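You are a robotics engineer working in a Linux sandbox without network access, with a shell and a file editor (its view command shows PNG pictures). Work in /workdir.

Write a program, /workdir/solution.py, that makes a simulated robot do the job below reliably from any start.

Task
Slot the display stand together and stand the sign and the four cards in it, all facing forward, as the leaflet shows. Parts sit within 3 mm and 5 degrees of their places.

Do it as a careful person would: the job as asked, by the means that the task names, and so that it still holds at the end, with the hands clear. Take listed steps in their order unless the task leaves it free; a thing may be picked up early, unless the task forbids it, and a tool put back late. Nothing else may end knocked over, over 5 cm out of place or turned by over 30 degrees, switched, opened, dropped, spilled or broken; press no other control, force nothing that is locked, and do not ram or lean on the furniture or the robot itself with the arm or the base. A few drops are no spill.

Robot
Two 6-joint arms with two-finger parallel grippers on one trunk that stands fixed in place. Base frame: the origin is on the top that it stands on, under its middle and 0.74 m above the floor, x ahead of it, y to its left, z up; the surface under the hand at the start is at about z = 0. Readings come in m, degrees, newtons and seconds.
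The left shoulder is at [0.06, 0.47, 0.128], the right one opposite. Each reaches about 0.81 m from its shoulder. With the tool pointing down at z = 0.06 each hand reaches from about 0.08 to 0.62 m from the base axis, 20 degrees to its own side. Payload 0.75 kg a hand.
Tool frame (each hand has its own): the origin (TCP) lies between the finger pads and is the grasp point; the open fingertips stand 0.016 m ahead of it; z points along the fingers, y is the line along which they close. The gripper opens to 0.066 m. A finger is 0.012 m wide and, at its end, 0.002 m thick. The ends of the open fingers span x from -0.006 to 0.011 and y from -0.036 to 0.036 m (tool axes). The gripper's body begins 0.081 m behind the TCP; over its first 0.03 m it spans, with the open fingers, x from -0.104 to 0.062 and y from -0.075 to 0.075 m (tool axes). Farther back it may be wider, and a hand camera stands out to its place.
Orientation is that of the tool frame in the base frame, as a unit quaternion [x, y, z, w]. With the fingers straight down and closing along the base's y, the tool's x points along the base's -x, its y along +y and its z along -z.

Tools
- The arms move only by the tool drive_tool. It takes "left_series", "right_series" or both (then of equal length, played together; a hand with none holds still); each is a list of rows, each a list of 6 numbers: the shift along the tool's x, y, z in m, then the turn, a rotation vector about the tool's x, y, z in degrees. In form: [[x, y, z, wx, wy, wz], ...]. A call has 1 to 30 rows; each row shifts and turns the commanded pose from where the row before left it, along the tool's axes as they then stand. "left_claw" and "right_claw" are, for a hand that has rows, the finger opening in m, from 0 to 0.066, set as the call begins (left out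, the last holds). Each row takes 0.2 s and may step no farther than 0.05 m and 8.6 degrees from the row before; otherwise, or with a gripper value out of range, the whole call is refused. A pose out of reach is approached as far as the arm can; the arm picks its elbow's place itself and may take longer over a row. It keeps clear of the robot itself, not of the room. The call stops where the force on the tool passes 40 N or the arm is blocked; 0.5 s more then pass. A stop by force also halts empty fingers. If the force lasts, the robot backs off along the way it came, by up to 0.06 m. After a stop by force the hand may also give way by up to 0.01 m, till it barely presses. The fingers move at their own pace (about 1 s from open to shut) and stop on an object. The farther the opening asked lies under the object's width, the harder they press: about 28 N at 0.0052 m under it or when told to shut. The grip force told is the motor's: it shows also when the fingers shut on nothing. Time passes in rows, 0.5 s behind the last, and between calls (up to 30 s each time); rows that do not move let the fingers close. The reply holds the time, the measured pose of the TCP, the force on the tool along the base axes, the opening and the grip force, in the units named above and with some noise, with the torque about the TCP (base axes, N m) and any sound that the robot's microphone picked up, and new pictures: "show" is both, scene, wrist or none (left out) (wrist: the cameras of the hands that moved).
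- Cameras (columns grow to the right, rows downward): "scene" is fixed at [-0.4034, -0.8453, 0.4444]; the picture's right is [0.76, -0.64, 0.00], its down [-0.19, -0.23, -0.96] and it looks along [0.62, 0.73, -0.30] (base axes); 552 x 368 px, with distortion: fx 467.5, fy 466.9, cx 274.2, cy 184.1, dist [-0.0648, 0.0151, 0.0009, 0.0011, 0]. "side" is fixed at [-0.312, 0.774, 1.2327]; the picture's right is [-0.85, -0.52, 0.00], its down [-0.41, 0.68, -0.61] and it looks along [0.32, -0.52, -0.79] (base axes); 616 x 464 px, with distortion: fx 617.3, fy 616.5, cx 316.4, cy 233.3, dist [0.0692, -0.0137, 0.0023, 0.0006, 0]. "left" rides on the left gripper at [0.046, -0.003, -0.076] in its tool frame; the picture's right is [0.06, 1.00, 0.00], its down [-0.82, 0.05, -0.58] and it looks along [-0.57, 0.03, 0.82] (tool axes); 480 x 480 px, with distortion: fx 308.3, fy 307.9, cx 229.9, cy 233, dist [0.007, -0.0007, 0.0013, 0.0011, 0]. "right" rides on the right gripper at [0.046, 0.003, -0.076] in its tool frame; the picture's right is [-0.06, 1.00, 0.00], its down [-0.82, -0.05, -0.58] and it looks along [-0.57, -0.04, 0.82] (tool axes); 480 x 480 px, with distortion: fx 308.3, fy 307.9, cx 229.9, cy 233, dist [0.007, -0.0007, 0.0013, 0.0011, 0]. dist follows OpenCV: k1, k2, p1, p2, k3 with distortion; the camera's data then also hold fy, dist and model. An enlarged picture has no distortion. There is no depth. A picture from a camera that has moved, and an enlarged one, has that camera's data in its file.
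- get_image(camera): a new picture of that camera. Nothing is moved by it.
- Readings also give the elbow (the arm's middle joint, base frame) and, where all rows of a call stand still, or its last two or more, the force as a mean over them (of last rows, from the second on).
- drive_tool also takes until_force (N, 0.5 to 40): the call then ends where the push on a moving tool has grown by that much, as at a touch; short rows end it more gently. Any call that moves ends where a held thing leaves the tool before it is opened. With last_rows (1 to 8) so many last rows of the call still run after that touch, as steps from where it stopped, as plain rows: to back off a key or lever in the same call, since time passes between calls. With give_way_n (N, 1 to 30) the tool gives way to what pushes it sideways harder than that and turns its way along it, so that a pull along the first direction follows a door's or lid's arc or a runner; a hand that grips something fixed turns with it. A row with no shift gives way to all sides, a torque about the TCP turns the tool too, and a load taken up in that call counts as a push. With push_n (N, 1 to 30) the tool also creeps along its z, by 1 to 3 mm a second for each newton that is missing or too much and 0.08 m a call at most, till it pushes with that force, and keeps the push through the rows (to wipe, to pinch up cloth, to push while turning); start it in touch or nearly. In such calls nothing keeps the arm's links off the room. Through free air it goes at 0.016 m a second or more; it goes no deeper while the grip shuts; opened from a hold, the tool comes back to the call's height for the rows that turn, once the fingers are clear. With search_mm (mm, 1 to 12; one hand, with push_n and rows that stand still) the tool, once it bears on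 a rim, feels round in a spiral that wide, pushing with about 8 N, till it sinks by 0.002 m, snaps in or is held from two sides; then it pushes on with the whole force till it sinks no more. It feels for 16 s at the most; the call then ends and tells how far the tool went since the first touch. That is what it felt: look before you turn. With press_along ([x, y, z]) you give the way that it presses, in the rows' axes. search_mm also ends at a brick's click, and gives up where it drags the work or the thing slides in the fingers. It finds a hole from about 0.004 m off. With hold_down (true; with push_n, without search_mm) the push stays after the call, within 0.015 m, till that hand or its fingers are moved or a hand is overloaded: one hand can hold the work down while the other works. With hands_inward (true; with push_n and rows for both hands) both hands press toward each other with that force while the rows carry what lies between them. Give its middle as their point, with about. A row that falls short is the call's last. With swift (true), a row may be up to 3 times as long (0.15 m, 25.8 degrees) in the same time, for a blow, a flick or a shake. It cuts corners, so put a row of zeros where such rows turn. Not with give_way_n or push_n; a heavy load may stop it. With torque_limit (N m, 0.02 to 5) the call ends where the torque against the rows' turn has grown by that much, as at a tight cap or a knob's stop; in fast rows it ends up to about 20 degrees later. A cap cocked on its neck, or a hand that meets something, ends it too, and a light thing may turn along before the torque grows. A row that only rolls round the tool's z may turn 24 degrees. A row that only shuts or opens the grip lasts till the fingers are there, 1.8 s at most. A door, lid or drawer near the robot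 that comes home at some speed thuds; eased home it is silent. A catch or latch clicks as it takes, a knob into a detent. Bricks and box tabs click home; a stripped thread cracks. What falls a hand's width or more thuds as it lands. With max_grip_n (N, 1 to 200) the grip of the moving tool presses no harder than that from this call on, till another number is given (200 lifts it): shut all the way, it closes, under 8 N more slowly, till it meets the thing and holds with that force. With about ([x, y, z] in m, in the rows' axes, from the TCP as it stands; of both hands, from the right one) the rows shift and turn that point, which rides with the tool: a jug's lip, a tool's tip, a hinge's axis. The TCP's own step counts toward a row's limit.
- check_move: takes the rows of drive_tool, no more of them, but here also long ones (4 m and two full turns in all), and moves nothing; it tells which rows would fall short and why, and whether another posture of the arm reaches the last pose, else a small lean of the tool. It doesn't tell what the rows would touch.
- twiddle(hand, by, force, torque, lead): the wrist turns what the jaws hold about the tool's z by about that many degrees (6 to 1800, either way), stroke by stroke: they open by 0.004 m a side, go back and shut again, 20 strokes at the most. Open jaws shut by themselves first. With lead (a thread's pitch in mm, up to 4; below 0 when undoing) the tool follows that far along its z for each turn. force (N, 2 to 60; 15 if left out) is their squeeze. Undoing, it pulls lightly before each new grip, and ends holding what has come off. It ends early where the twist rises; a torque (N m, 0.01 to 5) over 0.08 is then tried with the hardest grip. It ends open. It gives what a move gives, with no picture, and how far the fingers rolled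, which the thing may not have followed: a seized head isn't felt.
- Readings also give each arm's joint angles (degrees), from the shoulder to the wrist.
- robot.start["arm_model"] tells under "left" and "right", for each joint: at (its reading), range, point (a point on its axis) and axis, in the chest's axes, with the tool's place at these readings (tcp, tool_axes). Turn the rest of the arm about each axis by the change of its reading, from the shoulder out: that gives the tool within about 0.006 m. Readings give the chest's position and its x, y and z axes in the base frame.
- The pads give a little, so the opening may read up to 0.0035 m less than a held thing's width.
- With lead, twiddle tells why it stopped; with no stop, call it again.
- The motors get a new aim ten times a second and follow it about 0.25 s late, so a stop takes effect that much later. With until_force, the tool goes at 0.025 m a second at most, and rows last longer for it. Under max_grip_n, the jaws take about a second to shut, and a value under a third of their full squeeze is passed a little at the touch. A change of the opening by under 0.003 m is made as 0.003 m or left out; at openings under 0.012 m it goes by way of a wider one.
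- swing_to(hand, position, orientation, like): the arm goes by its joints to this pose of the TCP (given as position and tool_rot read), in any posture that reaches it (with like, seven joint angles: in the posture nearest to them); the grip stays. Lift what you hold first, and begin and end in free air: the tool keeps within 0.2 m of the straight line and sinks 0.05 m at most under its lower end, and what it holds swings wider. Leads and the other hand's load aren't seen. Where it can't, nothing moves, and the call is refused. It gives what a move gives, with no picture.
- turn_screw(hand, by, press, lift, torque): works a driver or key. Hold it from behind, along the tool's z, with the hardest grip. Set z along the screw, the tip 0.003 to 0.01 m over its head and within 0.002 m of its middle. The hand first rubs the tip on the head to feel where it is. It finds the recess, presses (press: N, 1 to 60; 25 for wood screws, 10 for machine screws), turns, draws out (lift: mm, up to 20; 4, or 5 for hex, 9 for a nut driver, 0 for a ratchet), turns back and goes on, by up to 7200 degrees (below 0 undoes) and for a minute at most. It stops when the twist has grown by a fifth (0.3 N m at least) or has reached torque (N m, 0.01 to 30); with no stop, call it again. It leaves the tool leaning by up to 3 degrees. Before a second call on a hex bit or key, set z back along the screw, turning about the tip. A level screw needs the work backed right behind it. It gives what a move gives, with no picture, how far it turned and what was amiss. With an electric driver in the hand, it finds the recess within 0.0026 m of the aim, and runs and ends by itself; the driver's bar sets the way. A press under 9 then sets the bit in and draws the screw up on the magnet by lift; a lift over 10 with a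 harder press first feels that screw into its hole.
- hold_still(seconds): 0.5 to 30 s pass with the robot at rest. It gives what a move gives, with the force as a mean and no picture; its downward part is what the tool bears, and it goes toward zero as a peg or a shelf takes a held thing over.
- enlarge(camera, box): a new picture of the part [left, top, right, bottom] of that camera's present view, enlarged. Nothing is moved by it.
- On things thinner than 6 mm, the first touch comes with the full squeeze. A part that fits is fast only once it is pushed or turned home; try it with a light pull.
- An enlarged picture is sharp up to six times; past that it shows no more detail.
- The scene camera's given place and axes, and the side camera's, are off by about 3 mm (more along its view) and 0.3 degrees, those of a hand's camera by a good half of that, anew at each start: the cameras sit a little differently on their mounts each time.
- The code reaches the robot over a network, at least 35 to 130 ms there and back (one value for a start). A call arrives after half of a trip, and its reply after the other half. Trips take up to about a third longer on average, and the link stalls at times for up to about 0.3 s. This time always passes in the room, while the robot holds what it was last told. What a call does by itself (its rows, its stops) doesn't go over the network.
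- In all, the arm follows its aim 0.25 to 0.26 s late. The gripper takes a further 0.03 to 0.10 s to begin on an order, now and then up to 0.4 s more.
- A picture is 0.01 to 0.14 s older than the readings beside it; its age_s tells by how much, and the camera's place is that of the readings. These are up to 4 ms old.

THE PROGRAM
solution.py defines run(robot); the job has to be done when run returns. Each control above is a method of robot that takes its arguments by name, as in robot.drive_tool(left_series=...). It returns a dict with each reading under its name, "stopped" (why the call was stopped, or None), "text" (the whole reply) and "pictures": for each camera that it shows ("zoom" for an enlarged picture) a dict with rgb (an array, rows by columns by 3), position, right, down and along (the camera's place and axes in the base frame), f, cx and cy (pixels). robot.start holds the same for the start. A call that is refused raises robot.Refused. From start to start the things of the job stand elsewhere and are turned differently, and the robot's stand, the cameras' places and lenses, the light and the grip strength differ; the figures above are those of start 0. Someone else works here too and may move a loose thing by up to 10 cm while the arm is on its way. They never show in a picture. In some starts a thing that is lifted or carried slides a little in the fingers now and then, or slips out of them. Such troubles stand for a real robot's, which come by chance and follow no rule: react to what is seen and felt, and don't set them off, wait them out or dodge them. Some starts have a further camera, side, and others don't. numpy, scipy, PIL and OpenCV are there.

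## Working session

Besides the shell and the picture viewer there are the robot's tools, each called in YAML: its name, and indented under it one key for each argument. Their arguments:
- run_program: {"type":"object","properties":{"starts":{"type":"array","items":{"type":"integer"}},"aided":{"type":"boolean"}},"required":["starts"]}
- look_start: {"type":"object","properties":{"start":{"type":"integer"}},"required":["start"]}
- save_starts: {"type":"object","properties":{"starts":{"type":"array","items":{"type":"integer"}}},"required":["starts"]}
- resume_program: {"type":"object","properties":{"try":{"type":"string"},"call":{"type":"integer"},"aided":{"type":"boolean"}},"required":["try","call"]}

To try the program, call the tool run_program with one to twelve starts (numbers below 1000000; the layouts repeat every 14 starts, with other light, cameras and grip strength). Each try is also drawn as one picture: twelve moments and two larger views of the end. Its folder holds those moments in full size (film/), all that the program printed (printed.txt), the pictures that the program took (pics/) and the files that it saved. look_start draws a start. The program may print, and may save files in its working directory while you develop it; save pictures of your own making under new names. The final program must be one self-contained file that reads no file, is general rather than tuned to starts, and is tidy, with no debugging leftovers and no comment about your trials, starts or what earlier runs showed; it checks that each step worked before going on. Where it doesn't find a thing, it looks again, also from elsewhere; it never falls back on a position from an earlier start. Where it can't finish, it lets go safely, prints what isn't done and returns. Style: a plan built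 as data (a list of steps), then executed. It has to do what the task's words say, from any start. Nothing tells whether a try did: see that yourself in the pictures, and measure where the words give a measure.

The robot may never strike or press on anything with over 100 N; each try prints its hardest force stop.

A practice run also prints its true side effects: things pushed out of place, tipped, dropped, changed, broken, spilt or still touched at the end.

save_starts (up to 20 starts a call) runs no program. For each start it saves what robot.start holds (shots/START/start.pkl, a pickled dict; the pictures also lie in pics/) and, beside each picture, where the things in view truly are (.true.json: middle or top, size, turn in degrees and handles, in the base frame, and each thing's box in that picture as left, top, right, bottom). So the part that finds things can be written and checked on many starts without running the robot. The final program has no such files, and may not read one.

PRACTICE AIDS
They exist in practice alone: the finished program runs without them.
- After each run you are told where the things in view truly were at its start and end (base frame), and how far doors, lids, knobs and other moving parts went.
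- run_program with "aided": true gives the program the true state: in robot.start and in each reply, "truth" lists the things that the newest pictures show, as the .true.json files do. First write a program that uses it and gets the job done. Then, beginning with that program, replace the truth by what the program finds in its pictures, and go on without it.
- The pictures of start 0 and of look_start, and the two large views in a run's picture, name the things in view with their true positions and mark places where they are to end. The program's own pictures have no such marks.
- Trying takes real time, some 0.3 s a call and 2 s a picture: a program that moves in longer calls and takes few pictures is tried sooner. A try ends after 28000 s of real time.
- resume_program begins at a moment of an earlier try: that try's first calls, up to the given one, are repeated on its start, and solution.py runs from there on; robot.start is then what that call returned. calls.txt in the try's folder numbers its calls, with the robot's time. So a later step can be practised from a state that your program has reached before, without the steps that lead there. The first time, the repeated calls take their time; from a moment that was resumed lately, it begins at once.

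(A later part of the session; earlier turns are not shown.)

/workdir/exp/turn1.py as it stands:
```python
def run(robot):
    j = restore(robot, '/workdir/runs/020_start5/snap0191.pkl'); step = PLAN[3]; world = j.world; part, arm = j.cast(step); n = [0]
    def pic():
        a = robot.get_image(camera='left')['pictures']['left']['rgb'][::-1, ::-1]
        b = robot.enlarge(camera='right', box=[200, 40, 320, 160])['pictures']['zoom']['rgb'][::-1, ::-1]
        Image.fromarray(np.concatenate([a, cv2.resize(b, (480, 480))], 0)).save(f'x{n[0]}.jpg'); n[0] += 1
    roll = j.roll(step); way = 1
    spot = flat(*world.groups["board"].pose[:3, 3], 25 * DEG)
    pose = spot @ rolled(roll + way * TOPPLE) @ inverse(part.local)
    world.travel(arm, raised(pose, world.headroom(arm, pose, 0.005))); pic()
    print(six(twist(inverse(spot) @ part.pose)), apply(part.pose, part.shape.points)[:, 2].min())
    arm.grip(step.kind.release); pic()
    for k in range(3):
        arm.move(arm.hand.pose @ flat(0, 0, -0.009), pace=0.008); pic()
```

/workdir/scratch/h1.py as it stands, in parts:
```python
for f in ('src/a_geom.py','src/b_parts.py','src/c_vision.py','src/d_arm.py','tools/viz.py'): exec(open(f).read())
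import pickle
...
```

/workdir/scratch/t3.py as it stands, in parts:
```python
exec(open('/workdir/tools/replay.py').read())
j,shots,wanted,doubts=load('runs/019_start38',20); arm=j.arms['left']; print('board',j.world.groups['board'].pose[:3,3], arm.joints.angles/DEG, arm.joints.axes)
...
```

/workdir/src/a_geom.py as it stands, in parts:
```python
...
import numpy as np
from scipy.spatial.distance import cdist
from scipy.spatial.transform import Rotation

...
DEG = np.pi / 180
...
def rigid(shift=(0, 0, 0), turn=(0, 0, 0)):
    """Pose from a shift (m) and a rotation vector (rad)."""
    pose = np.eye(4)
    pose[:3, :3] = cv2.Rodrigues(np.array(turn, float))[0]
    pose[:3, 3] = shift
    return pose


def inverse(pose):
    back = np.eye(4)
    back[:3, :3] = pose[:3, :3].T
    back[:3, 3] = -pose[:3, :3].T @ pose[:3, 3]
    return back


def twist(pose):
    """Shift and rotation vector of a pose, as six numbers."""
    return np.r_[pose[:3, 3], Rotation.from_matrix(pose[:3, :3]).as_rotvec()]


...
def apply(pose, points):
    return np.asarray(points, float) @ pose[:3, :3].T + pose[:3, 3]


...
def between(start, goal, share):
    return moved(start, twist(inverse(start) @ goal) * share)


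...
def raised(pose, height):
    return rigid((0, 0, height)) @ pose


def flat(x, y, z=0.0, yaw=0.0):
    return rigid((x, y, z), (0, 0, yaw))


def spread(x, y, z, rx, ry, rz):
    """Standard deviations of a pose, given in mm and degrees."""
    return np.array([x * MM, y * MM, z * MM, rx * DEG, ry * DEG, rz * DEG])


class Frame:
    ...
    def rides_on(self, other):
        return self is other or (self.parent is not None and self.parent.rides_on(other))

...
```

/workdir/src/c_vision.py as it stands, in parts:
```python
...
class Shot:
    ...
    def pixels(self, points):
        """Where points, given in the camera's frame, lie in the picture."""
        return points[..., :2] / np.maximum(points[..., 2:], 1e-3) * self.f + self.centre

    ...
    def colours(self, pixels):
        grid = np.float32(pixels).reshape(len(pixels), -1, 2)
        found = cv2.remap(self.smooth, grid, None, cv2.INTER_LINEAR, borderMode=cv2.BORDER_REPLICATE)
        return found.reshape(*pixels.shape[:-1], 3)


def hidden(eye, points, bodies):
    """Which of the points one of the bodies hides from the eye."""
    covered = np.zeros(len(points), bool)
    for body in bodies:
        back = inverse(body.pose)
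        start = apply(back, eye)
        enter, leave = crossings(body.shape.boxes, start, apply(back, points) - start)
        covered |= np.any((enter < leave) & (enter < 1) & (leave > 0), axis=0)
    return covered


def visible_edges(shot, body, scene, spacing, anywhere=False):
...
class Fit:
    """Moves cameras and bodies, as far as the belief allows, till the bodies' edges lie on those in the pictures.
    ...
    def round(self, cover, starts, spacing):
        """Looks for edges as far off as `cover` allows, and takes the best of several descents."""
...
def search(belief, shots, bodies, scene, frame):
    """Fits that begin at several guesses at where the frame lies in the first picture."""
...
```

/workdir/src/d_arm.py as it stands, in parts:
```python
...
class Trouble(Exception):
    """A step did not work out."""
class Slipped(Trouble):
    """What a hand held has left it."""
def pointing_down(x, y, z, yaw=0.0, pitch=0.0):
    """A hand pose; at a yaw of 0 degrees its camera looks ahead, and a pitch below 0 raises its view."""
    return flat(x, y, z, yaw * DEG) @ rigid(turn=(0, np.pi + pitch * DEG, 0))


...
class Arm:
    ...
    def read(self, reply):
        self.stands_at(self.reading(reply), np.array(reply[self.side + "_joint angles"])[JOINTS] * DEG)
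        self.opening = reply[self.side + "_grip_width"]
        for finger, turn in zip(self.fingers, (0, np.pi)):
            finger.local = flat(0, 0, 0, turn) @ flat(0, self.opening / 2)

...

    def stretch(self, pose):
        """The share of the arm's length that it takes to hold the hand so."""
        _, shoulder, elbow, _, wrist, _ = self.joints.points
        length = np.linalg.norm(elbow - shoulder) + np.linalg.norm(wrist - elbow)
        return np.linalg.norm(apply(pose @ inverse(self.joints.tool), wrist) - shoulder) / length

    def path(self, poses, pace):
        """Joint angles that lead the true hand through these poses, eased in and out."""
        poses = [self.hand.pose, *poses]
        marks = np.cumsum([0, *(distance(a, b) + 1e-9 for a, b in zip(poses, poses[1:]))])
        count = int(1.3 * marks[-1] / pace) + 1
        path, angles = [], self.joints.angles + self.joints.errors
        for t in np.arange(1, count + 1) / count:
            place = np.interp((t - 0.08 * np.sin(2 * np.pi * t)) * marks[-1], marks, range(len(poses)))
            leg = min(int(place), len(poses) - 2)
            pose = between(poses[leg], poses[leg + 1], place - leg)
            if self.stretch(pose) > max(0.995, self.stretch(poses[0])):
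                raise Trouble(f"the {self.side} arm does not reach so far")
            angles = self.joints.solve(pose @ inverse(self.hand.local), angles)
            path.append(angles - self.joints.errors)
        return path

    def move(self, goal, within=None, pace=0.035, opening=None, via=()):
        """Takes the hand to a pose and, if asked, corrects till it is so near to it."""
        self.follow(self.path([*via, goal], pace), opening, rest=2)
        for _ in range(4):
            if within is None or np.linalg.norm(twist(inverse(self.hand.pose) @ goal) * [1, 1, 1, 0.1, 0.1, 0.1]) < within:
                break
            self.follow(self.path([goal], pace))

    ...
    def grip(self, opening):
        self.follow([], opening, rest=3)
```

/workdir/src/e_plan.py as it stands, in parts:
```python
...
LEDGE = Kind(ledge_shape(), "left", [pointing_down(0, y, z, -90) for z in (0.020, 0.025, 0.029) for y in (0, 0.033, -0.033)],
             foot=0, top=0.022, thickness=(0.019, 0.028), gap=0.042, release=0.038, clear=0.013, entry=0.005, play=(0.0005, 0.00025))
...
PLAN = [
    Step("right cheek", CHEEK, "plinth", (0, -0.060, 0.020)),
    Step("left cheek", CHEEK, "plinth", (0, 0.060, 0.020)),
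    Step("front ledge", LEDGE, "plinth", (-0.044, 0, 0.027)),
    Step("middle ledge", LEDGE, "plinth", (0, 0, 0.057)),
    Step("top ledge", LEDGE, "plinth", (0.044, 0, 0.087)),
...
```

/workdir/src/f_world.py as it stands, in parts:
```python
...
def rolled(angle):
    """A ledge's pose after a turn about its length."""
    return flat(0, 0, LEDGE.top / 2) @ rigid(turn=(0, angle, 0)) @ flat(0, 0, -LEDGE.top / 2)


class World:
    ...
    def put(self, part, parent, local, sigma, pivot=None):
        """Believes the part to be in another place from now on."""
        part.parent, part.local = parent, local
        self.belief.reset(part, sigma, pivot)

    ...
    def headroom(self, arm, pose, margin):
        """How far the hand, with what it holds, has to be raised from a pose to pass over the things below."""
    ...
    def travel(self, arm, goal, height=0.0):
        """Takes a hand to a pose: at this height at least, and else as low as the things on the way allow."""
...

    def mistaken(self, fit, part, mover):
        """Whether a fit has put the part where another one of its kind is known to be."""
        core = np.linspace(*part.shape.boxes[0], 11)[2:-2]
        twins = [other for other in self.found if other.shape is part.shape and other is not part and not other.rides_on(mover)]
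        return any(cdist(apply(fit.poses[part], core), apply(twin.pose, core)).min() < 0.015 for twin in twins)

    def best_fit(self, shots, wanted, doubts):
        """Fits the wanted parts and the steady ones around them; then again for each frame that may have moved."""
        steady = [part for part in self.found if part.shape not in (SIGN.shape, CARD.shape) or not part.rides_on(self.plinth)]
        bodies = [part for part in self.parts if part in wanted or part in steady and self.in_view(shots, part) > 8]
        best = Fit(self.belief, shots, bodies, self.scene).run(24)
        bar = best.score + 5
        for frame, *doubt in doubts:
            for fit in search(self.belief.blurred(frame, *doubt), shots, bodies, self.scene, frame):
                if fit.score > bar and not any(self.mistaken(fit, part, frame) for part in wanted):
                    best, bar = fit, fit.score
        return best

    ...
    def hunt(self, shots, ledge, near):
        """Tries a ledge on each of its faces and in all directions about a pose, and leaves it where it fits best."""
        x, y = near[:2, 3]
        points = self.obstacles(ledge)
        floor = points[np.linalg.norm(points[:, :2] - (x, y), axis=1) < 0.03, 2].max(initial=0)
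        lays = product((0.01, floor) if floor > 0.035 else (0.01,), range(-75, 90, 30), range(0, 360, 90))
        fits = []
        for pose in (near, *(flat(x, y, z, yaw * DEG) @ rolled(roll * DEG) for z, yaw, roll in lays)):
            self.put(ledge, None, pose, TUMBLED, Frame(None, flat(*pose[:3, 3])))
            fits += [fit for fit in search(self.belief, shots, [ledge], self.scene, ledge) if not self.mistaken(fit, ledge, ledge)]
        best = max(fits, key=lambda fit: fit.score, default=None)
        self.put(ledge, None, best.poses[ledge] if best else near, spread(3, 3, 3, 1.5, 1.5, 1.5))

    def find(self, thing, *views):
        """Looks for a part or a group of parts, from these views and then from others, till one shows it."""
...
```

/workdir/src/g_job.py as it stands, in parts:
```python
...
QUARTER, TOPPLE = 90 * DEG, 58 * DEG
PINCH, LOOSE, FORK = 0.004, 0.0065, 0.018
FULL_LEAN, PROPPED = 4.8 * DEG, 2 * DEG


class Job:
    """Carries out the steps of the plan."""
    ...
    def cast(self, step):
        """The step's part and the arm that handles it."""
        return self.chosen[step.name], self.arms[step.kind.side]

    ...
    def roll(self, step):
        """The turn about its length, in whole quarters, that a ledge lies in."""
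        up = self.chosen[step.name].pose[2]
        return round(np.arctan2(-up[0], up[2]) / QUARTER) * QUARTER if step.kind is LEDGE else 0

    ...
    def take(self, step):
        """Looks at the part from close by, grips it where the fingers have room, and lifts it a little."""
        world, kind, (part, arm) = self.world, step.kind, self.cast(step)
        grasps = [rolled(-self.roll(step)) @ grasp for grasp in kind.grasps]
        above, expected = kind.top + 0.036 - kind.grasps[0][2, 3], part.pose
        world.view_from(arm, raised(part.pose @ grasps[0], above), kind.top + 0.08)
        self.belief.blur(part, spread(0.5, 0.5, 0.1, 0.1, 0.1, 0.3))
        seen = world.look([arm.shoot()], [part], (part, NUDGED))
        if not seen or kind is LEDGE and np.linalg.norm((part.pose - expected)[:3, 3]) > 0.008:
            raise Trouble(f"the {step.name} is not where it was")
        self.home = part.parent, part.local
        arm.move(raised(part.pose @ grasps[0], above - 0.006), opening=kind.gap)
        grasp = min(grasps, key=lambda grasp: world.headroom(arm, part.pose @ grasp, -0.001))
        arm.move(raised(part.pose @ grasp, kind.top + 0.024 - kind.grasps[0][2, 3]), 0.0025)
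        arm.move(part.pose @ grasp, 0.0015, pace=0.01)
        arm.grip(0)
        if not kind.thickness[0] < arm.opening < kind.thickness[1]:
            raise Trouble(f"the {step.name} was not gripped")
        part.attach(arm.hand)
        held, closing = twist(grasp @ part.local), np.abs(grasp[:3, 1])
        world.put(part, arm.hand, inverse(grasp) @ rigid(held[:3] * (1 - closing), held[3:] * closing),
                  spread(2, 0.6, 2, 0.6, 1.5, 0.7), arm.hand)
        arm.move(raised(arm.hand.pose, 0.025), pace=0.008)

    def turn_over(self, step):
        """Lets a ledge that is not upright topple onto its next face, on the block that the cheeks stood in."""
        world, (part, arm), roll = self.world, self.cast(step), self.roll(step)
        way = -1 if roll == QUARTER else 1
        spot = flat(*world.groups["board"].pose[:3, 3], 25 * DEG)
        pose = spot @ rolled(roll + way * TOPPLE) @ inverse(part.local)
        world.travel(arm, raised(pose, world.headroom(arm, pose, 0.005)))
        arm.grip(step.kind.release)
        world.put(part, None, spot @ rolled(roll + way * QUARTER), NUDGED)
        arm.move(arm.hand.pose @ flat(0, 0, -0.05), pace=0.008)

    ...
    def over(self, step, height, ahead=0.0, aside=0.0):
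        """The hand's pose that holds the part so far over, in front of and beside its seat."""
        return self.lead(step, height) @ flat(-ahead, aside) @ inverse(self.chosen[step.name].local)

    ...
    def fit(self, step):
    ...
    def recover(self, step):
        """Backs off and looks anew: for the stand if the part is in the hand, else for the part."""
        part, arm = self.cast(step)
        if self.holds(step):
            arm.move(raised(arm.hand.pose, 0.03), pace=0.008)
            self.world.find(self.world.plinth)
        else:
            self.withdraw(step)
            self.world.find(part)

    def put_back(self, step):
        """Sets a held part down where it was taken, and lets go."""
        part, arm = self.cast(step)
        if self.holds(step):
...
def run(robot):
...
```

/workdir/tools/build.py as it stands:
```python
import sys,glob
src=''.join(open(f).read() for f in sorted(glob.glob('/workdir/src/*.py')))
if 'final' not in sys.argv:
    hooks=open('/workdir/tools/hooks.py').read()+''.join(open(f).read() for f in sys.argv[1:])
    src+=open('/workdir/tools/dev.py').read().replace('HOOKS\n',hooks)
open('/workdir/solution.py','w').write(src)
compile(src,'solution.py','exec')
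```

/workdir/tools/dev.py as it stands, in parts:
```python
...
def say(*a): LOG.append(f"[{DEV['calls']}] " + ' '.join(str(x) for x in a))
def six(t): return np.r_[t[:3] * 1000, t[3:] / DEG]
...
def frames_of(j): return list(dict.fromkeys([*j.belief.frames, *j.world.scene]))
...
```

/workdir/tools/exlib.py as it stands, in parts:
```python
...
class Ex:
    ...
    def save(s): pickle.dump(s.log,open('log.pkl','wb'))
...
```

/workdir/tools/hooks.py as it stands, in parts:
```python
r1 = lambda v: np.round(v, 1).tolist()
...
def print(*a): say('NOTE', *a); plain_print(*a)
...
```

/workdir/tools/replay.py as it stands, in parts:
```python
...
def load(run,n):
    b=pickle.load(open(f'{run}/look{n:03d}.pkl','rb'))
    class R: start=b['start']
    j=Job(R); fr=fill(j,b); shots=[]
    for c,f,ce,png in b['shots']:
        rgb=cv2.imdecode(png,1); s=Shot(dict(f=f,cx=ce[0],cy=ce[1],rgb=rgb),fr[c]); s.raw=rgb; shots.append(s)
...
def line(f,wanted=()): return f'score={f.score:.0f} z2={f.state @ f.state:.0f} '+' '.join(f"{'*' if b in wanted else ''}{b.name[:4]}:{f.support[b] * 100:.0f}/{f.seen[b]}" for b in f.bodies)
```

View /workdir/scratch/m.png

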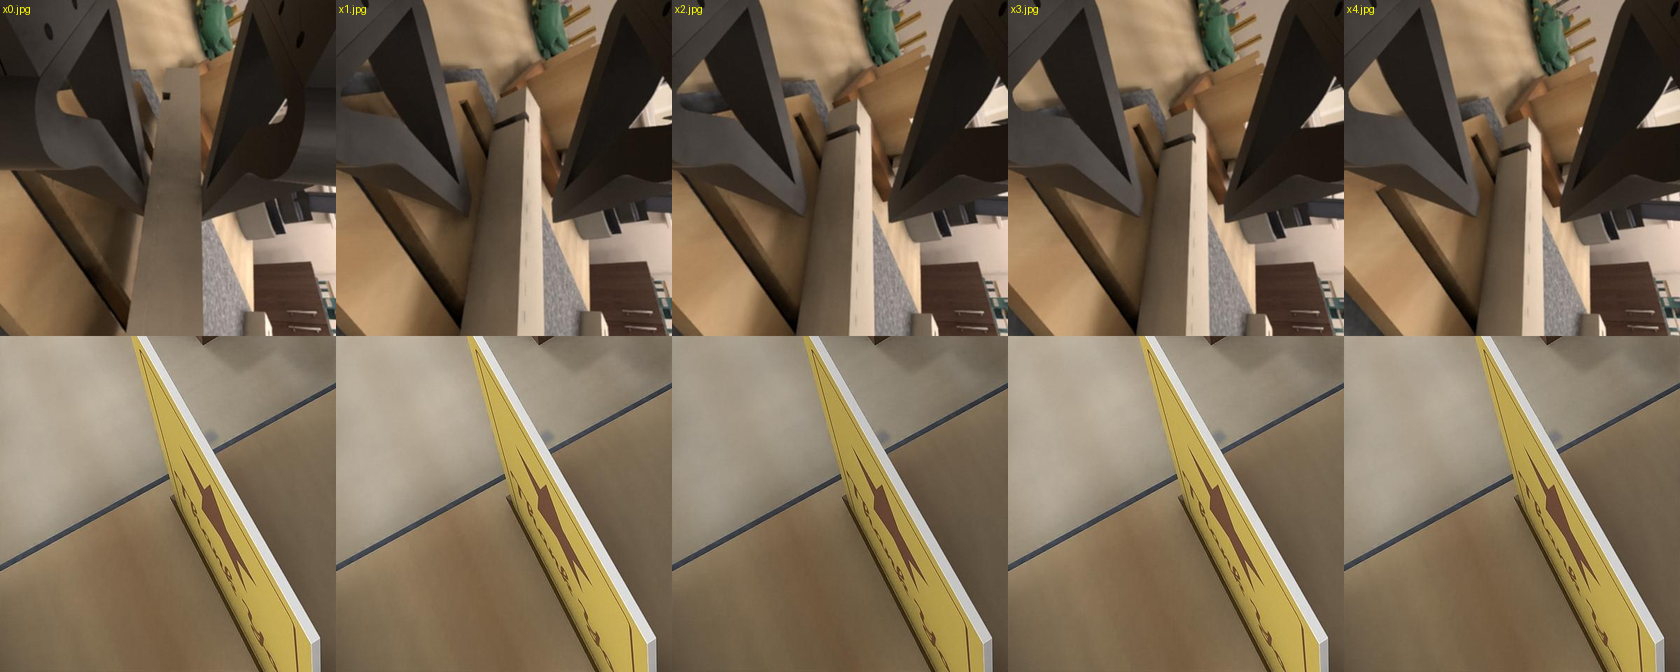

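```bash
cd /workdir && python3 - <<'E'
def sub(f,a,b,n=1):
    s=open(f).read(); assert s.count(a)>=1,(f,a); open(f,'w').write(s.replace(a,b) if n==0 else s.replace(a,b,n))
d='src/d_arm.py'
s=open(d).read()
a=s[s.index('    def stretch('):s.index('    def path(')]
sub(d,a,'''    def reachable(self, pose):
        """The pose, drawn toward the shoulder as far as the arm's length demands."""
        _, shoulder, elbow, _, wrist, _ = self.joints.points
        length = 0.995 * (np.linalg.norm(elbow - shoulder) + np.linalg.norm(wrist - elbow))
        span = apply(pose @ inverse(self.joints.tool), wrist) - shoulder
        excess = max(0, np.linalg.norm(span) - length)
        if excess > 0.04:
            raise Trouble(f"the {self.side} arm does not reach so far")
        return rigid(-excess * span / np.linalg.norm(span)) @ pose

''')
sub(d,'''            pose = between(poses[leg], poses[leg + 1], place - leg)
            if self.stretch(pose) > max(0.995, self.stretch(poses[0])):
                raise Trouble(f"the {self.side} arm does not reach so far")
''','''            pose = self.reachable(between(poses[leg], poses[leg + 1], place - leg))
''')
c='src/c_vision.py'
sub(c,'''        return found.reshape(*pixels.shape[:-1], 3)
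''','''        return found.reshape(*pixels.shape[:-1], 3)

    def without(self, bodies):
        """The same shot with these bodies blurred away."""
        mask = np.zeros(self.smooth.shape[:2], np.float32)
        for body in bodies:
            points = apply(inverse(self.camera.pose) @ body.pose, body.shape.points)
            if np.any(points[:, 2] > 0.02):
                cv2.fillConvexPoly(mask, cv2.convexHull(np.int32(self.pixels(points[points[:, 2] > 0.02]))), 1)
        mask = cv2.GaussianBlur(cv2.dilate(mask, np.ones((11, 11), np.uint8)), (0, 0), 2)[:, :, None]
        other = copy.copy(self)
        other.smooth = self.smooth * (1 - mask) + cv2.GaussianBlur(self.smooth, (0, 0), 15) * mask
        return other
''')
w='src/f_world.py'
s=open(w).read()
sub(w,s[s.index('    def mistaken('):s.index('    def best_fit(')],'''    def twins(self, part):
        return [other for other in self.found if other.shape is part.shape and other is not part]

''')
sub(w,'''                if fit.score > bar and not any(self.mistaken(fit, part, frame) for part in wanted):
''','''                apart = all(np.linalg.norm((fit.poses[part] - twin.pose)[:3, 3]) > 0.02
                            for part in wanted for twin in self.twins(part) if not twin.rides_on(frame))
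                if fit.score > bar and apart:
''')
sub(w,'''        fits = []
''','''        shots, fits = [shot.without(self.twins(ledge)) for shot in shots], []
''')
sub(w,'''            fits += [fit for fit in search(self.belief, shots, [ledge], self.scene, ledge) if not self.mistaken(fit, ledge, ledge)]
''','''            fits += search(self.belief, shots, [ledge], self.scene, ledge)
''')
sub('src/a_geom.py','from scipy.spatial.distance import cdist\n','')
g='src/g_job.py'
s=open(g).read()
sub(g,s[s.index('        spot = flat(*world.groups'):s.index('        world.put(part, None, spot')],'''        spot = world.groups["board"].pose @ flat(-0.03 * way, 0)
        pose = spot @ rolled(roll + way * TOPPLE) @ inverse(part.local)
        world.travel(arm, raised(pose, 0.02))
        arm.move(raised(pose, 0.001), pace=0.005)
        arm.grip(arm.opening + 0.009)
''')
sub(g,'''            self.world.find(part)

''','''            self.world.find(part)
            if step.kind is LEDGE:
                self.world.find(part, (arm.side, part.pose @ rolled(-self.roll(step)) @ OVERVIEW))

''')
sub(g,'kind.top + 0.08)','kind.top + 0.06)')
sub(g,'FULL_LEAN, PROPPED = 4.8 * DEG, 2 * DEG\n','FULL_LEAN, PROPPED = 4.8 * DEG, 2 * DEG\nOVERVIEW = pointing_down(0, 0.06, 0.15, -90)\n')
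E
cat > scratch/t4.py <<'E'
exec(open('/workdir/tools/replay.py').read())
j,shots,wanted,doubts=load('runs/020_start5',24); w=j.world; arm=j.arms['left']
_, shoulder, elbow, _, wrist, _ = arm.joints.points
L=np.linalg.norm(elbow - shoulder) + np.linalg.norm(wrist - elbow); print('L',L,shoulder,arm.joints.points[0])
for x,y,yaw in [(0.183,-0.013,-14),(0.2,-0.016,15),(0.2,-0.016,0),(0.26,0,0),(0.17,-0.04,0)]:
    out=[]
    for g in (pointing_down(0.022,0,0.062),pointing_down(0.022,0,0.062,0,-15)):
      for h in (0,0.0115,0.035):
        pose=flat(x,y,0,yaw*DEG)@flat(0,-0.06,0.02+h)@g
        out.append(round(1000*(0.995*L-np.linalg.norm(apply(pose @ inverse(arm.joints.tool), wrist) - shoulder))))
    print(x,y,yaw,out)
import pickle
b=pickle.load(open('runs/020_start5/snap0120.pkl','rb')); 
l=wanted[0]; near=b['frames'][frames_of(j).index(l)][2]; print('lost at',six(twist(near)))
t=time.time(); w.hunt(shots,l,near); print(six(twist(l.pose)),time.time()-t)
Image.fromarray(shots[0].without(w.twins(l)).smooth.astype(np.uint8)[::-1,::-1]).save('scratch/m.png')
for k in range(4):
    p=l.pose; w.put(l,None,p@rolled(k*QUARTER),spread(3,3,3,1.5,1.5,1.5)); f=Fit(w.belief,shots,[l],w.scene).run(24); print(k,line(f)); l.local=p
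E
python3 scratch/t4.py
```

```text
L 0.6058380795366611 [ 0.06  0.47  0.13] [ 0.06  0.47  0.08]
0.183 -0.013 -14 [20, 17, 10, 43, 40, 33]
0.2 -0.016 15 [16, 13, 6, 18, 15, 8]
0.2 -0.016 0 [13, 10, 3, 27, 24, 17]
0.26 0 0 [8, 5, -2, 27, 24, 17]
0.17 -0.04 0 [-2, -5, -12, 9, 6, -1]
lost at [130.74  67.69  88.04  -0.28  -0.19  -1.04]
[ 85.39 140.51  21.51   3.83 -90.20  -4.24] 36.90902662277222
0 score=29 z2=0 ledg:77/68
1 score=-10 z2=10 ledg:35/122
2 score=7 z2=0 ledg:46/98
3 score=16 z2=2 ledg:69/64
```

```bash
cd /workdir && cat > exp/drops.py <<'E'
# test of the recovery: each ledge is let go once on its way
PLAN[5:] = []
DROPPED = set(); old_carry = Job.carry
def carry(j, step):
    if step.kind is LEDGE and step not in DROPPED:
        DROPPED.add(step); part, arm = j.cast(step)
        rnd = np.random.default_rng(int(abs(j.world.plinth.pose[0, 3]) * 1e7) + len(DROPPED))
        goal = between(arm.hand.pose, j.over(step, 0.036, 0.012), rnd.uniform(0.1, 0.9))
        goal = goal @ rigid(turn=rnd.normal(size=3) * 5 * DEG)
        j.world.travel(arm, raised(goal, j.world.headroom(arm, goal, 0.012) + rnd.uniform(0, 0.03)))
        say('NOTE drop at', r1(part.pose[:3, 3] * 1000)); arm.grip(0.04); raise Slipped('test drop')
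    old_carry(j, step)
Job.carry = carry
E
python3 tools/build.py exp/drops.py
```

```text
(no output)
```

run_program:
  starts: [0,1,2,3,12]

```text
start 0: the program ran to its end; ended at 663 s after 284 calls; force stops 0; side effects: none; picture: runs/022_start0/film.png
truly, at the start (base frame, m): oak plinth middle [0.183, -0.013, 0.01], turned -104.0 degrees; stepped cheek middle [0.191, 0.271, 0.054], turned -87.0 degrees; stepped cheek middle [0.195, 0.201, 0.054], turned -87.0 degrees; slotted ledge middle [-0.019, 0.23, 0.019], turned -86.0 degrees; slotted ledge middle [0.037, 0.228, 0.019], turned -89.0 degrees; slotted ledge middle [0.093, 0.227, 0.019], turned -86.0 degrees; green stall card middle [0.077, -0.311, 0.061], turned -96.0 degrees; pink stall card middle [0.019, -0.198, 0.061], turned -96.0 degrees; purple stall card middle [0.008, -0.304, 0.061], turned -96.0 degrees; yellow stall card middle [0.089, -0.206, 0.061], turned -96.0 degrees; stall sign middle [0.156, -0.267, 0.069], turned -96.0 degrees; letter i type block middle [0.377, 0.495, 0.02], turned -98.0 degrees; letter b type block middle [0.377, 0.429, 0.02], turned -96.0 degrees; brass wedge middle [0.441, 0.495, 0.018], turned -95.0 degrees; letter m type block middle [0.313, 0.495, 0.02], turned -87.0 degrees; letter a type block middle [0.313, 0.429, 0.02], turned -93.0 degrees
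truly, at the end (base frame, m): oak plinth middle [0.182, -0.012, 0.01], turned -104.0 degrees; stepped cheek middle [0.197, 0.046, 0.054], turned -104.0 degrees; stepped cheek middle [0.168, -0.07, 0.054], turned -104.0 degrees; slotted ledge middle [0.225, -0.023, 0.098], turned -104.0 degrees; slotted ledge middle [0.182, -0.012, 0.068], turned -104.0 degrees; slotted ledge middle [0.139, -0.001, 0.038], turned -104.0 degrees; green stall card middle [0.077, -0.311, 0.061], turned -96.0 degrees; pink stall card middle [0.019, -0.198, 0.061], turned -96.0 degrees; purple stall card middle [0.008, -0.304, 0.061], turned -96.0 degrees; yellow stall card middle [0.089, -0.206, 0.061], turned -96.0 degrees; stall sign middle [0.156, -0.267, 0.069], turned -96.0 degrees; stall card rack middle [0.085, -0.259, 0.01], turned -96.0 degrees; stand parts board middle [0.112, 0.233, 0.01], turned -87.0 degrees; green t-shirt middle [0.304, -0.292, 0.023], its own corners (two of the hem, then the upper outer ends) [[0.215, -0.312, 0.002], [0.285, -0.371, 0.015], [0.359, -0.38, 0.011], [0.269, -0.191, 0.001]], the middle of its top edge [0.411, -0.325, 0.014], 24% lying open; lantern post middle [0.25, -0.517, 0.065], turned -90.0 degrees; lantern post middle [0.305, -0.517, 0.065], turned -90.0 degrees
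front ledge, attempt 1: test drop
middle ledge, attempt 1: test drop
top ledge, attempt 1: test drop
The stand is together, with the sign and the four cards in it.

start 1: the program ran to its end; ended at 560 s after 265 calls; force stops 0; side effects: none; picture: runs/022_start1/film.png
truly, at the start (base frame, m): oak plinth middle [0.156, -0.006, 0.01], turned -93.0 degrees; stepped cheek middle [0.212, 0.275, 0.054], turned -88.0 degrees; stepped cheek middle [0.214, 0.205, 0.054], turned -88.0 degrees; slotted ledge middle [0.001, 0.236, 0.019], turned -87.0 degrees; slotted ledge middle [0.057, 0.234, 0.019], turned -90.0 degrees; slotted ledge middle [0.113, 0.232, 0.019], turned -86.0 degrees; green stall card middle [0.072, -0.296, 0.061], turned -97.0 degrees; pink stall card middle [0.015, -0.183, 0.061], turned -97.0 degrees; purple stall card middle [0.002, -0.288, 0.061], turned -97.0 degrees; yellow stall card middle [0.084, -0.191, 0.061], turned -97.0 degrees; stall sign middle [0.151, -0.252, 0.069], turned -97.0 degrees; lantern post middle [0.305, -0.517, 0.065], turned -90.0 degrees; purple lantern panel middle [0.356, -0.545, 0.057], turned -90.0 degrees; lantern post middle [0.305, -0.573, 0.065], turned -90.0 degrees; green lantern panel middle [0.39, -0.545, 0.057], turned -90.0 degrees; lantern post middle [0.25, -0.517, 0.065], turned -90.0 degrees
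truly, at the end (base frame, m): oak plinth middle [0.156, -0.004, 0.01], turned -93.0 degrees; stepped cheek middle [0.16, 0.056, 0.054], turned -93.0 degrees; stepped cheek middle [0.154, -0.064, 0.054], turned -93.0 degrees; slotted ledge middle [0.201, -0.005, 0.098], turned -93.0 degrees; slotted ledge middle [0.157, -0.004, 0.068], turned -93.0 degrees; slotted ledge middle [0.113, -0.002, 0.038], turned -93.0 degrees; green stall card middle [0.072, -0.296, 0.061], turned -97.0 degrees; pink stall card middle [0.015, -0.183, 0.061], turned -97.0 degrees; purple stall card middle [0.002, -0.288, 0.061], turned -97.0 degrees; yellow stall card middle [0.084, -0.191, 0.061], turned -97.0 degrees; stall sign middle [0.151, -0.252, 0.069], turned -97.0 degrees; stall card rack middle [0.08, -0.244, 0.01], turned -97.0 degrees; stand parts board middle [0.133, 0.237, 0.01], turned -88.0 degrees; green t-shirt middle [0.304, -0.292, 0.023], its own corners (two of the hem, then the upper outer ends) [[0.215, -0.312, 0.002], [0.285, -0.371, 0.015], [0.359, -0.38, 0.011], [0.269, -0.191, 0.001]], the middle of its top edge [0.411, -0.325, 0.014], 24% lying open; lantern post middle [0.25, -0.517, 0.065], turned -90.0 degrees; crescent type block middle [0.249, 0.429, 0.02], turned -86.0 degrees
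front ledge, attempt 1: test drop
middle ledge, attempt 1: test drop
top ledge, attempt 1: test drop
The stand is together, with the sign and the four cards in it.

start 2: the program ran to its end; ended at 877 s after 290 calls; force stops 0; side effects: none; picture: runs/022_start2/film.png
truly, at the start (base frame, m): oak plinth middle [0.14, 0.015, 0.01], turned -96.0 degrees; stepped cheek middle [0.211, 0.293, 0.054], turned -86.0 degrees; stepped cheek middle [0.216, 0.223, 0.054], turned -86.0 degrees; slotted ledge middle [0.002, 0.248, 0.019], turned -85.0 degrees; slotted ledge middle [0.058, 0.247, 0.019], turned -88.0 degrees; slotted ledge middle [0.114, 0.247, 0.019], turned -85.0 degrees; green stall card middle [0.07, -0.305, 0.061], turned -92.0 degrees; pink stall card middle [0.004, -0.197, 0.061], turned -92.0 degrees; purple stall card middle [0.0, -0.303, 0.061], turned -92.0 degrees; yellow stall card middle [0.074, -0.199, 0.061], turned -92.0 degrees; stall sign middle [0.146, -0.255, 0.069], turned -92.0 degrees; lantern post middle [0.305, -0.517, 0.065], turned -90.0 degrees; green lantern panel middle [0.39, -0.545, 0.057], turned -90.0 degrees; purple lantern panel middle [0.424, -0.545, 0.057], turned -90.0 degrees; purple lantern panel middle [0.356, -0.545, 0.057], turned -90.0 degrees; green lantern panel middle [0.458, -0.545, 0.057], turned -90.0 degrees
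truly, at the end (base frame, m): oak plinth middle [0.14, 0.014, 0.01], turned -96.0 degrees; stepped cheek middle [0.146, 0.074, 0.054], turned -96.0 degrees; stepped cheek middle [0.134, -0.045, 0.054], turned -96.0 degrees; slotted ledge middle [0.184, 0.011, 0.098], turned -96.0 degrees; slotted ledge middle [0.14, 0.015, 0.068], turned -96.0 degrees; slotted ledge middle [0.097, 0.019, 0.038], turned -96.0 degrees; green stall card middle [0.07, -0.305, 0.061], turned -92.0 degrees; pink stall card middle [0.004, -0.197, 0.061], turned -92.0 degrees; purple stall card middle [0.0, -0.303, 0.061], turned -92.0 degrees; yellow stall card middle [0.074, -0.199, 0.061], turned -92.0 degrees; stall sign middle [0.146, -0.255, 0.069], turned -92.0 degrees; stall card rack middle [0.074, -0.252, 0.01], turned -92.0 degrees; stand parts board middle [0.134, 0.253, 0.01], turned -86.0 degrees; green t-shirt middle [0.304, -0.292, 0.023], its own corners (two of the hem, then the upper outer ends) [[0.215, -0.312, 0.002], [0.285, -0.371, 0.015], [0.359, -0.38, 0.011], [0.269, -0.191, 0.001]], the middle of its top edge [0.411, -0.325, 0.014], 24% lying open; lantern post middle [0.25, -0.517, 0.065], turned -90.0 degrees; crescent type block middle [0.249, 0.429, 0.02], turned -86.0 degrees
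front ledge, attempt 1: test drop
middle ledge, attempt 1: test drop
middle ledge, attempt 2: the middle ledge is not where it was
middle ledge, attempt 3: the middle ledge is not where it was
middle ledge, attempt 4: the middle ledge is not where it was
top ledge, attempt 1: test drop
top ledge, attempt 3: the top ledge is not where it was
The stand is together, with the sign and the four cards in it.

start 3: the program ran to its end; ended at 684 s after 274 calls; force stops 0; side effects: none; picture: runs/022_start3/film.png
truly, at the start (base frame, m): oak plinth middle [0.179, 0.002, 0.01], turned -87.0 degrees; stepped cheek middle [0.191, 0.281, 0.054], turned -86.0 degrees; stepped cheek middle [0.195, 0.211, 0.054], turned -86.0 degrees; slotted ledge middle [-0.019, 0.236, 0.019], turned -85.0 degrees; slotted ledge middle [0.038, 0.236, 0.019], turned -88.0 degrees; slotted ledge middle [0.094, 0.235, 0.019], turned -85.0 degrees; green stall card middle [0.072, -0.312, 0.061], turned -93.0 degrees; pink stall card middle [0.007, -0.202, 0.061], turned -93.0 degrees; purple stall card middle [0.002, -0.308, 0.061], turned -93.0 degrees; yellow stall card middle [0.077, -0.206, 0.061], turned -93.0 degrees; stall sign middle [0.148, -0.262, 0.069], turned -93.0 degrees; lantern post middle [0.305, -0.517, 0.065], turned -90.0 degrees; purple lantern panel middle [0.356, -0.545, 0.057], turned -90.0 degrees; green lantern panel middle [0.39, -0.545, 0.057], turned -90.0 degrees; lantern post middle [0.305, -0.573, 0.065], turned -90.0 degrees; lantern post middle [0.25, -0.517, 0.065], turned -90.0 degrees
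truly, at the end (base frame, m): oak plinth middle [0.179, 0.001, 0.01], turned -87.0 degrees; stepped cheek middle [0.176, 0.061, 0.054], turned -87.0 degrees; stepped cheek middle [0.182, -0.058, 0.054], turned -87.0 degrees; slotted ledge middle [0.223, 0.004, 0.098], turned -87.0 degrees; slotted ledge middle [0.178, 0.001, 0.068], turned -87.0 degrees; slotted ledge middle [0.135, -0.001, 0.038], turned -87.0 degrees; green stall card middle [0.072, -0.312, 0.061], turned -93.0 degrees; pink stall card middle [0.007, -0.202, 0.061], turned -93.0 degrees; purple stall card middle [0.002, -0.308, 0.061], turned -93.0 degrees; yellow stall card middle [0.077, -0.206, 0.061], turned -93.0 degrees; stall sign middle [0.148, -0.262, 0.069], turned -93.0 degrees; stall card rack middle [0.076, -0.259, 0.01], turned -93.0 degrees; stand parts board middle [0.113, 0.241, 0.01], turned -86.0 degrees; green t-shirt middle [0.304, -0.292, 0.023], its own corners (two of the hem, then the upper outer ends) [[0.215, -0.312, 0.002], [0.285, -0.371, 0.015], [0.359, -0.38, 0.011], [0.269, -0.191, 0.001]], the middle of its top edge [0.411, -0.325, 0.014], 24% lying open; lantern post middle [0.25, -0.517, 0.065], turned -90.0 degrees; crescent type block middle [0.249, 0.429, 0.02], turned -86.0 degrees
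front ledge, attempt 1: the left arm was stopped: stopped in row 5 (left hand): the held thing left the tool; the commanded pose is now the measured one
middle ledge, attempt 1: test drop
top ledge, attempt 1: test drop
The stand is together, with the sign and the four cards in it.

start 12: the program ran to its end; ended at 792 s after 262 calls; force stops 0; side effects: stand ledge1 is still touched; picture: runs/022_start12/film.png
truly, at the start (base frame, m): oak plinth middle [0.138, -0.006, 0.01], turned -88.0 degrees; stepped cheek middle [0.205, 0.275, 0.054], turned -88.0 degrees; stepped cheek middle [0.208, 0.205, 0.054], turned -88.0 degrees; slotted ledge middle [-0.006, 0.235, 0.019], turned -87.0 degrees; slotted ledge middle [0.051, 0.234, 0.019], turned -90.0 degrees; slotted ledge middle [0.107, 0.232, 0.019], turned -86.0 degrees; green stall card middle [0.065, -0.299, 0.061], turned -100.0 degrees; pink stall card middle [0.013, -0.183, 0.061], turned -100.0 degrees; purple stall card middle [-0.004, -0.288, 0.061], turned -100.0 degrees; yellow stall card middle [0.082, -0.195, 0.061], turned -100.0 degrees; stall sign middle [0.146, -0.26, 0.069], turned -100.0 degrees; lantern post middle [0.305, -0.517, 0.065], turned -90.0 degrees; lantern post middle [0.25, -0.517, 0.065], turned -90.0 degrees; purple lantern panel middle [0.356, -0.545, 0.057], turned -90.0 degrees; lantern post middle [0.305, -0.573, 0.065], turned -90.0 degrees; green lantern panel middle [0.39, -0.545, 0.057], turned -90.0 degrees
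truly, at the end (base frame, m): oak plinth middle [0.138, -0.004, 0.01], turned -87.0 degrees; stepped cheek middle [0.135, 0.055, 0.054], turned -87.0 degrees; stepped cheek middle [0.14, -0.064, 0.054], turned -87.0 degrees; slotted ledge middle [0.057, 0.036, 0.038], turned -78.0 degrees; slotted ledge middle [0.137, -0.004, 0.068], turned -87.0 degrees; slotted ledge middle [0.094, -0.006, 0.038], turned -87.0 degrees; green stall card middle [0.065, -0.299, 0.061], turned -100.0 degrees; pink stall card middle [0.013, -0.183, 0.061], turned -100.0 degrees; purple stall card middle [-0.004, -0.288, 0.061], turned -100.0 degrees; yellow stall card middle [0.082, -0.195, 0.061], turned -100.0 degrees; stall sign middle [0.146, -0.26, 0.069], turned -100.0 degrees; stall card rack middle [0.076, -0.247, 0.01], turned -100.0 degrees; green t-shirt middle [0.304, -0.292, 0.023], its own corners (two of the hem, then the upper outer ends) [[0.215, -0.312, 0.002], [0.285, -0.371, 0.015], [0.359, -0.38, 0.011], [0.269, -0.191, 0.001]], the middle of its top edge [0.411, -0.325, 0.014], 24% lying open; lantern post middle [0.25, -0.517, 0.065], turned -90.0 degrees; stand parts board middle [0.127, 0.237, 0.01], turned -87.0 degrees; lantern post middle [0.305, -0.517, 0.065], turned -90.0 degrees
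front ledge, attempt 1: test drop
middle ledge, attempt 1: test drop
middle ledge, attempt 2: the middle ledge is not where it was
top ledge, attempt 1: test drop
top ledge, attempt 2: the top ledge is not where it was
top ledge, attempt 3: the top ledge was not gripped
top ledge, attempt 4: the top ledge was not gripped
Stopped: row 15 steps farther than a row can; nothing moved
Not done: top ledge
```

```bash
cd /workdir && cat > tools/rec.sh <<'E'
#!/bin/bash
# recovery digest
for d in "$@"; do echo "## $d"; grep -h "===== turn\|hunt\|NOTE\|FAIL\|grip 0 \|STOPPED\|enter False\|===== [a-z]* ledge" $d/log.txt | python3 -c "
import sys,re
out=[]
for l in sys.stdin:
    n,t=re.match(r'\[(\d+)\]\s*(.*)',l).groups()
    if t.startswith('hunt'): out.append('H'+str([round(x) for x in eval(t[5:t.index(']')+1])]).replace(' ',''))
    elif t.startswith('grip'): out.append('g'+t.split()[2])
    elif 'FAIL' in t: out.append(t.split()[0]+':FAIL')
    elif 'ledge' in t and '=====' in t: out.append('\n['+n+']'+t[6:])
    elif 'test drop' in t: pass
    else: out.append('['+n+']'+t.replace('NOTE ','').replace('===== ','')[-42:])
print(' '.join(out))
"; done
E
chmod +x tools/rec.sh; tools/rec.sh runs/022_start{0,1,2,3,12}
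```

```text
## runs/022_start0
g0.005 g0.005 
[73]front ledge g0.0245 [82]drop at [108.3, 167.7, 56.2] H[109,170,13,1,-3,4] H[108,167,10,1,0,3] g0.0245 
[119]middle ledge g0.0245 [128]drop at [144.0, 40.7, 100.1] H[101,41,28,-17,-90,-22] H[98,31,18,-18,-88,-22] g0.0213 [142]turn -90.0 H[178,235,21,0,0,2] H[176,235,20,0,4,2] g0.0245 
[182]top ledge g0.0245 [191]drop at [120.4, 82.0, 99.7] H[110,76,29,-5,-85,-9] H[107,73,23,-1,-81,-12] g0.0215 [205]turn -90.0 H[181,235,21,0,0,2] H[182,235,19,0,-6,1] g0.0243 [260]enter False [284]r, with the sign and the four cards in it.
## runs/022_start1
g0.005 g0.005 
[81]front ledge g0.0245 [90]drop at [103.4, 108.4, 82.1] H[112,117,49,1,9,1] H[107,110,24,-4,5,2] g0.0245 
[129]middle ledge g0.0245 [138]drop at [85.5, 152.6, 74.7] H[87,158,20,-4,-1,-1] H[86,156,22,-2,2,-1] g0.0245 
[176]top ledge g0.0241 [188]drop at [129.2, 64.7, 105.7] H[102,56,36,15,179,7] H[119,64,62,-6,-86,-8] g0.0212 [205]turn -90.0 H[185,237,24,1,0,9] H[185,236,21,0,3,8] g0.0245 [265]r, with the sign and the four cards in it.
## runs/022_start2
g0.0051 g0.0051 
[74]front ledge g0.0246 [83]drop at [106.7, 152.8, 80.8] H[104,166,54,-8,-5,10] H[106,155,50,-14,-3,10] g0.024 
[125]middle ledge g0.0246 [134]drop at [101.7, 105.8, 102.4] H[68,127,68,11,100,-7] H[95,129,9,4,92,-8] look29:FAIL [143]pt 2: the middle ledge is not where it was H[48,86,-9,6,99,-11] H[104,108,-12,3,95,-8] look32:FAIL [150]pt 3: the middle ledge is not where it was H[68,127,60,10,100,-8] H[96,130,10,5,92,-7] look35:FAIL [157]pt 4: the middle ledge is not where it was H[72,142,61,10,99,-8] H[105,129,24,3,-1,-8] g0.0213 look39:FAIL 
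[188]top ledge g0.0246 [197]drop at [126.8, 80.3, 111.5] H[57,136,38,-1,-179,-2] H[54,136,30,-2,-180,-8] g0.0243 [211]turn 180.0 H[81,335,19,-73,72,72] H[182,275,16,0,3,4] look50:FAIL [224]tempt 3: the top ledge is not where it was H[207,256,39,2,-90,3] H[210,256,34,3,-87,2] g0.0213 [236]turn -90.0 H[198,256,26,0,-1,3] H[200,257,22,0,2,3] g0.0246 [290]r, with the sign and the four cards in it.
## runs/022_start3
g0.0047 g0.0047 
[73]front ledge g0.0244 [82]the commanded pose is now the measured one [82]the commanded pose is now the measured one H[89,186,19,-3,0,5] H[89,185,17,-3,2,5] g0.0244 
[122]middle ledge g0.0244 [131]drop at [107.3, 97.3, 93.4] H[90,97,20,-6,-83,-13] H[89,96,26,-6,-80,-12] g0.0213 [148]turn -90.0 H[142,244,20,0,1,2] H[140,244,21,1,4,2] g0.0242 
[188]top ledge g0.0244 [199]drop at [82.7, 120.2, 104.8] H[73,115,29,-15,-171,-3] H[72,115,30,-16,-175,-8] g0.0242 [214]turn -180.0 H[157,245,35,-3,90,4] H[179,247,33,4,-87,3] g0.0213 [232]turn -90.0 H[165,244,22,0,0,4] H[164,244,20,0,3,4] g0.0244 [274]r, with the sign and the four cards in it.
## runs/022_start12
g0.005 g0.0048 
[86]front ledge g0.0244 [95]drop at [94.5, 115.2, 88.4] H[95,116,24,-6,-1,-2] H[93,114,22,-8,1,-2] g0.0245 
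[131]middle ledge g0.0244 [140]drop at [103.8, 71.6, 85.8] H[96,112,23,-2,1,-19] H[116,105,7,-14,-89,-12] look29:FAIL [149]pt 2: the middle ledge is not where it was H[94,111,18,-6,2,-19] H[95,113,39,-11,5,-18] g0.0245 
[185]top ledge g0.0244 [196]drop at [145.6, 28.4, 127.4] H[105,115,104,-69,-73,-66] H[50,37,14,-2,-4,3] [205]tempt 2: the top ledge is not where it was H[51,34,15,-10,-5,9] H[57,36,29,-16,-6,12] g0.0 [224], attempt 3: the top ledge was not gripped H[57,29,26,-15,-5,12] H[58,36,29,-16,-10,13] g0.0 [250], attempt 4: the top ledge was not gripped H[57,35,27,-16,-9,13] H[58,35,28,-16,-10,12] [261]teps farther than a row can; nothing moved [261]Not done: top ledge
```

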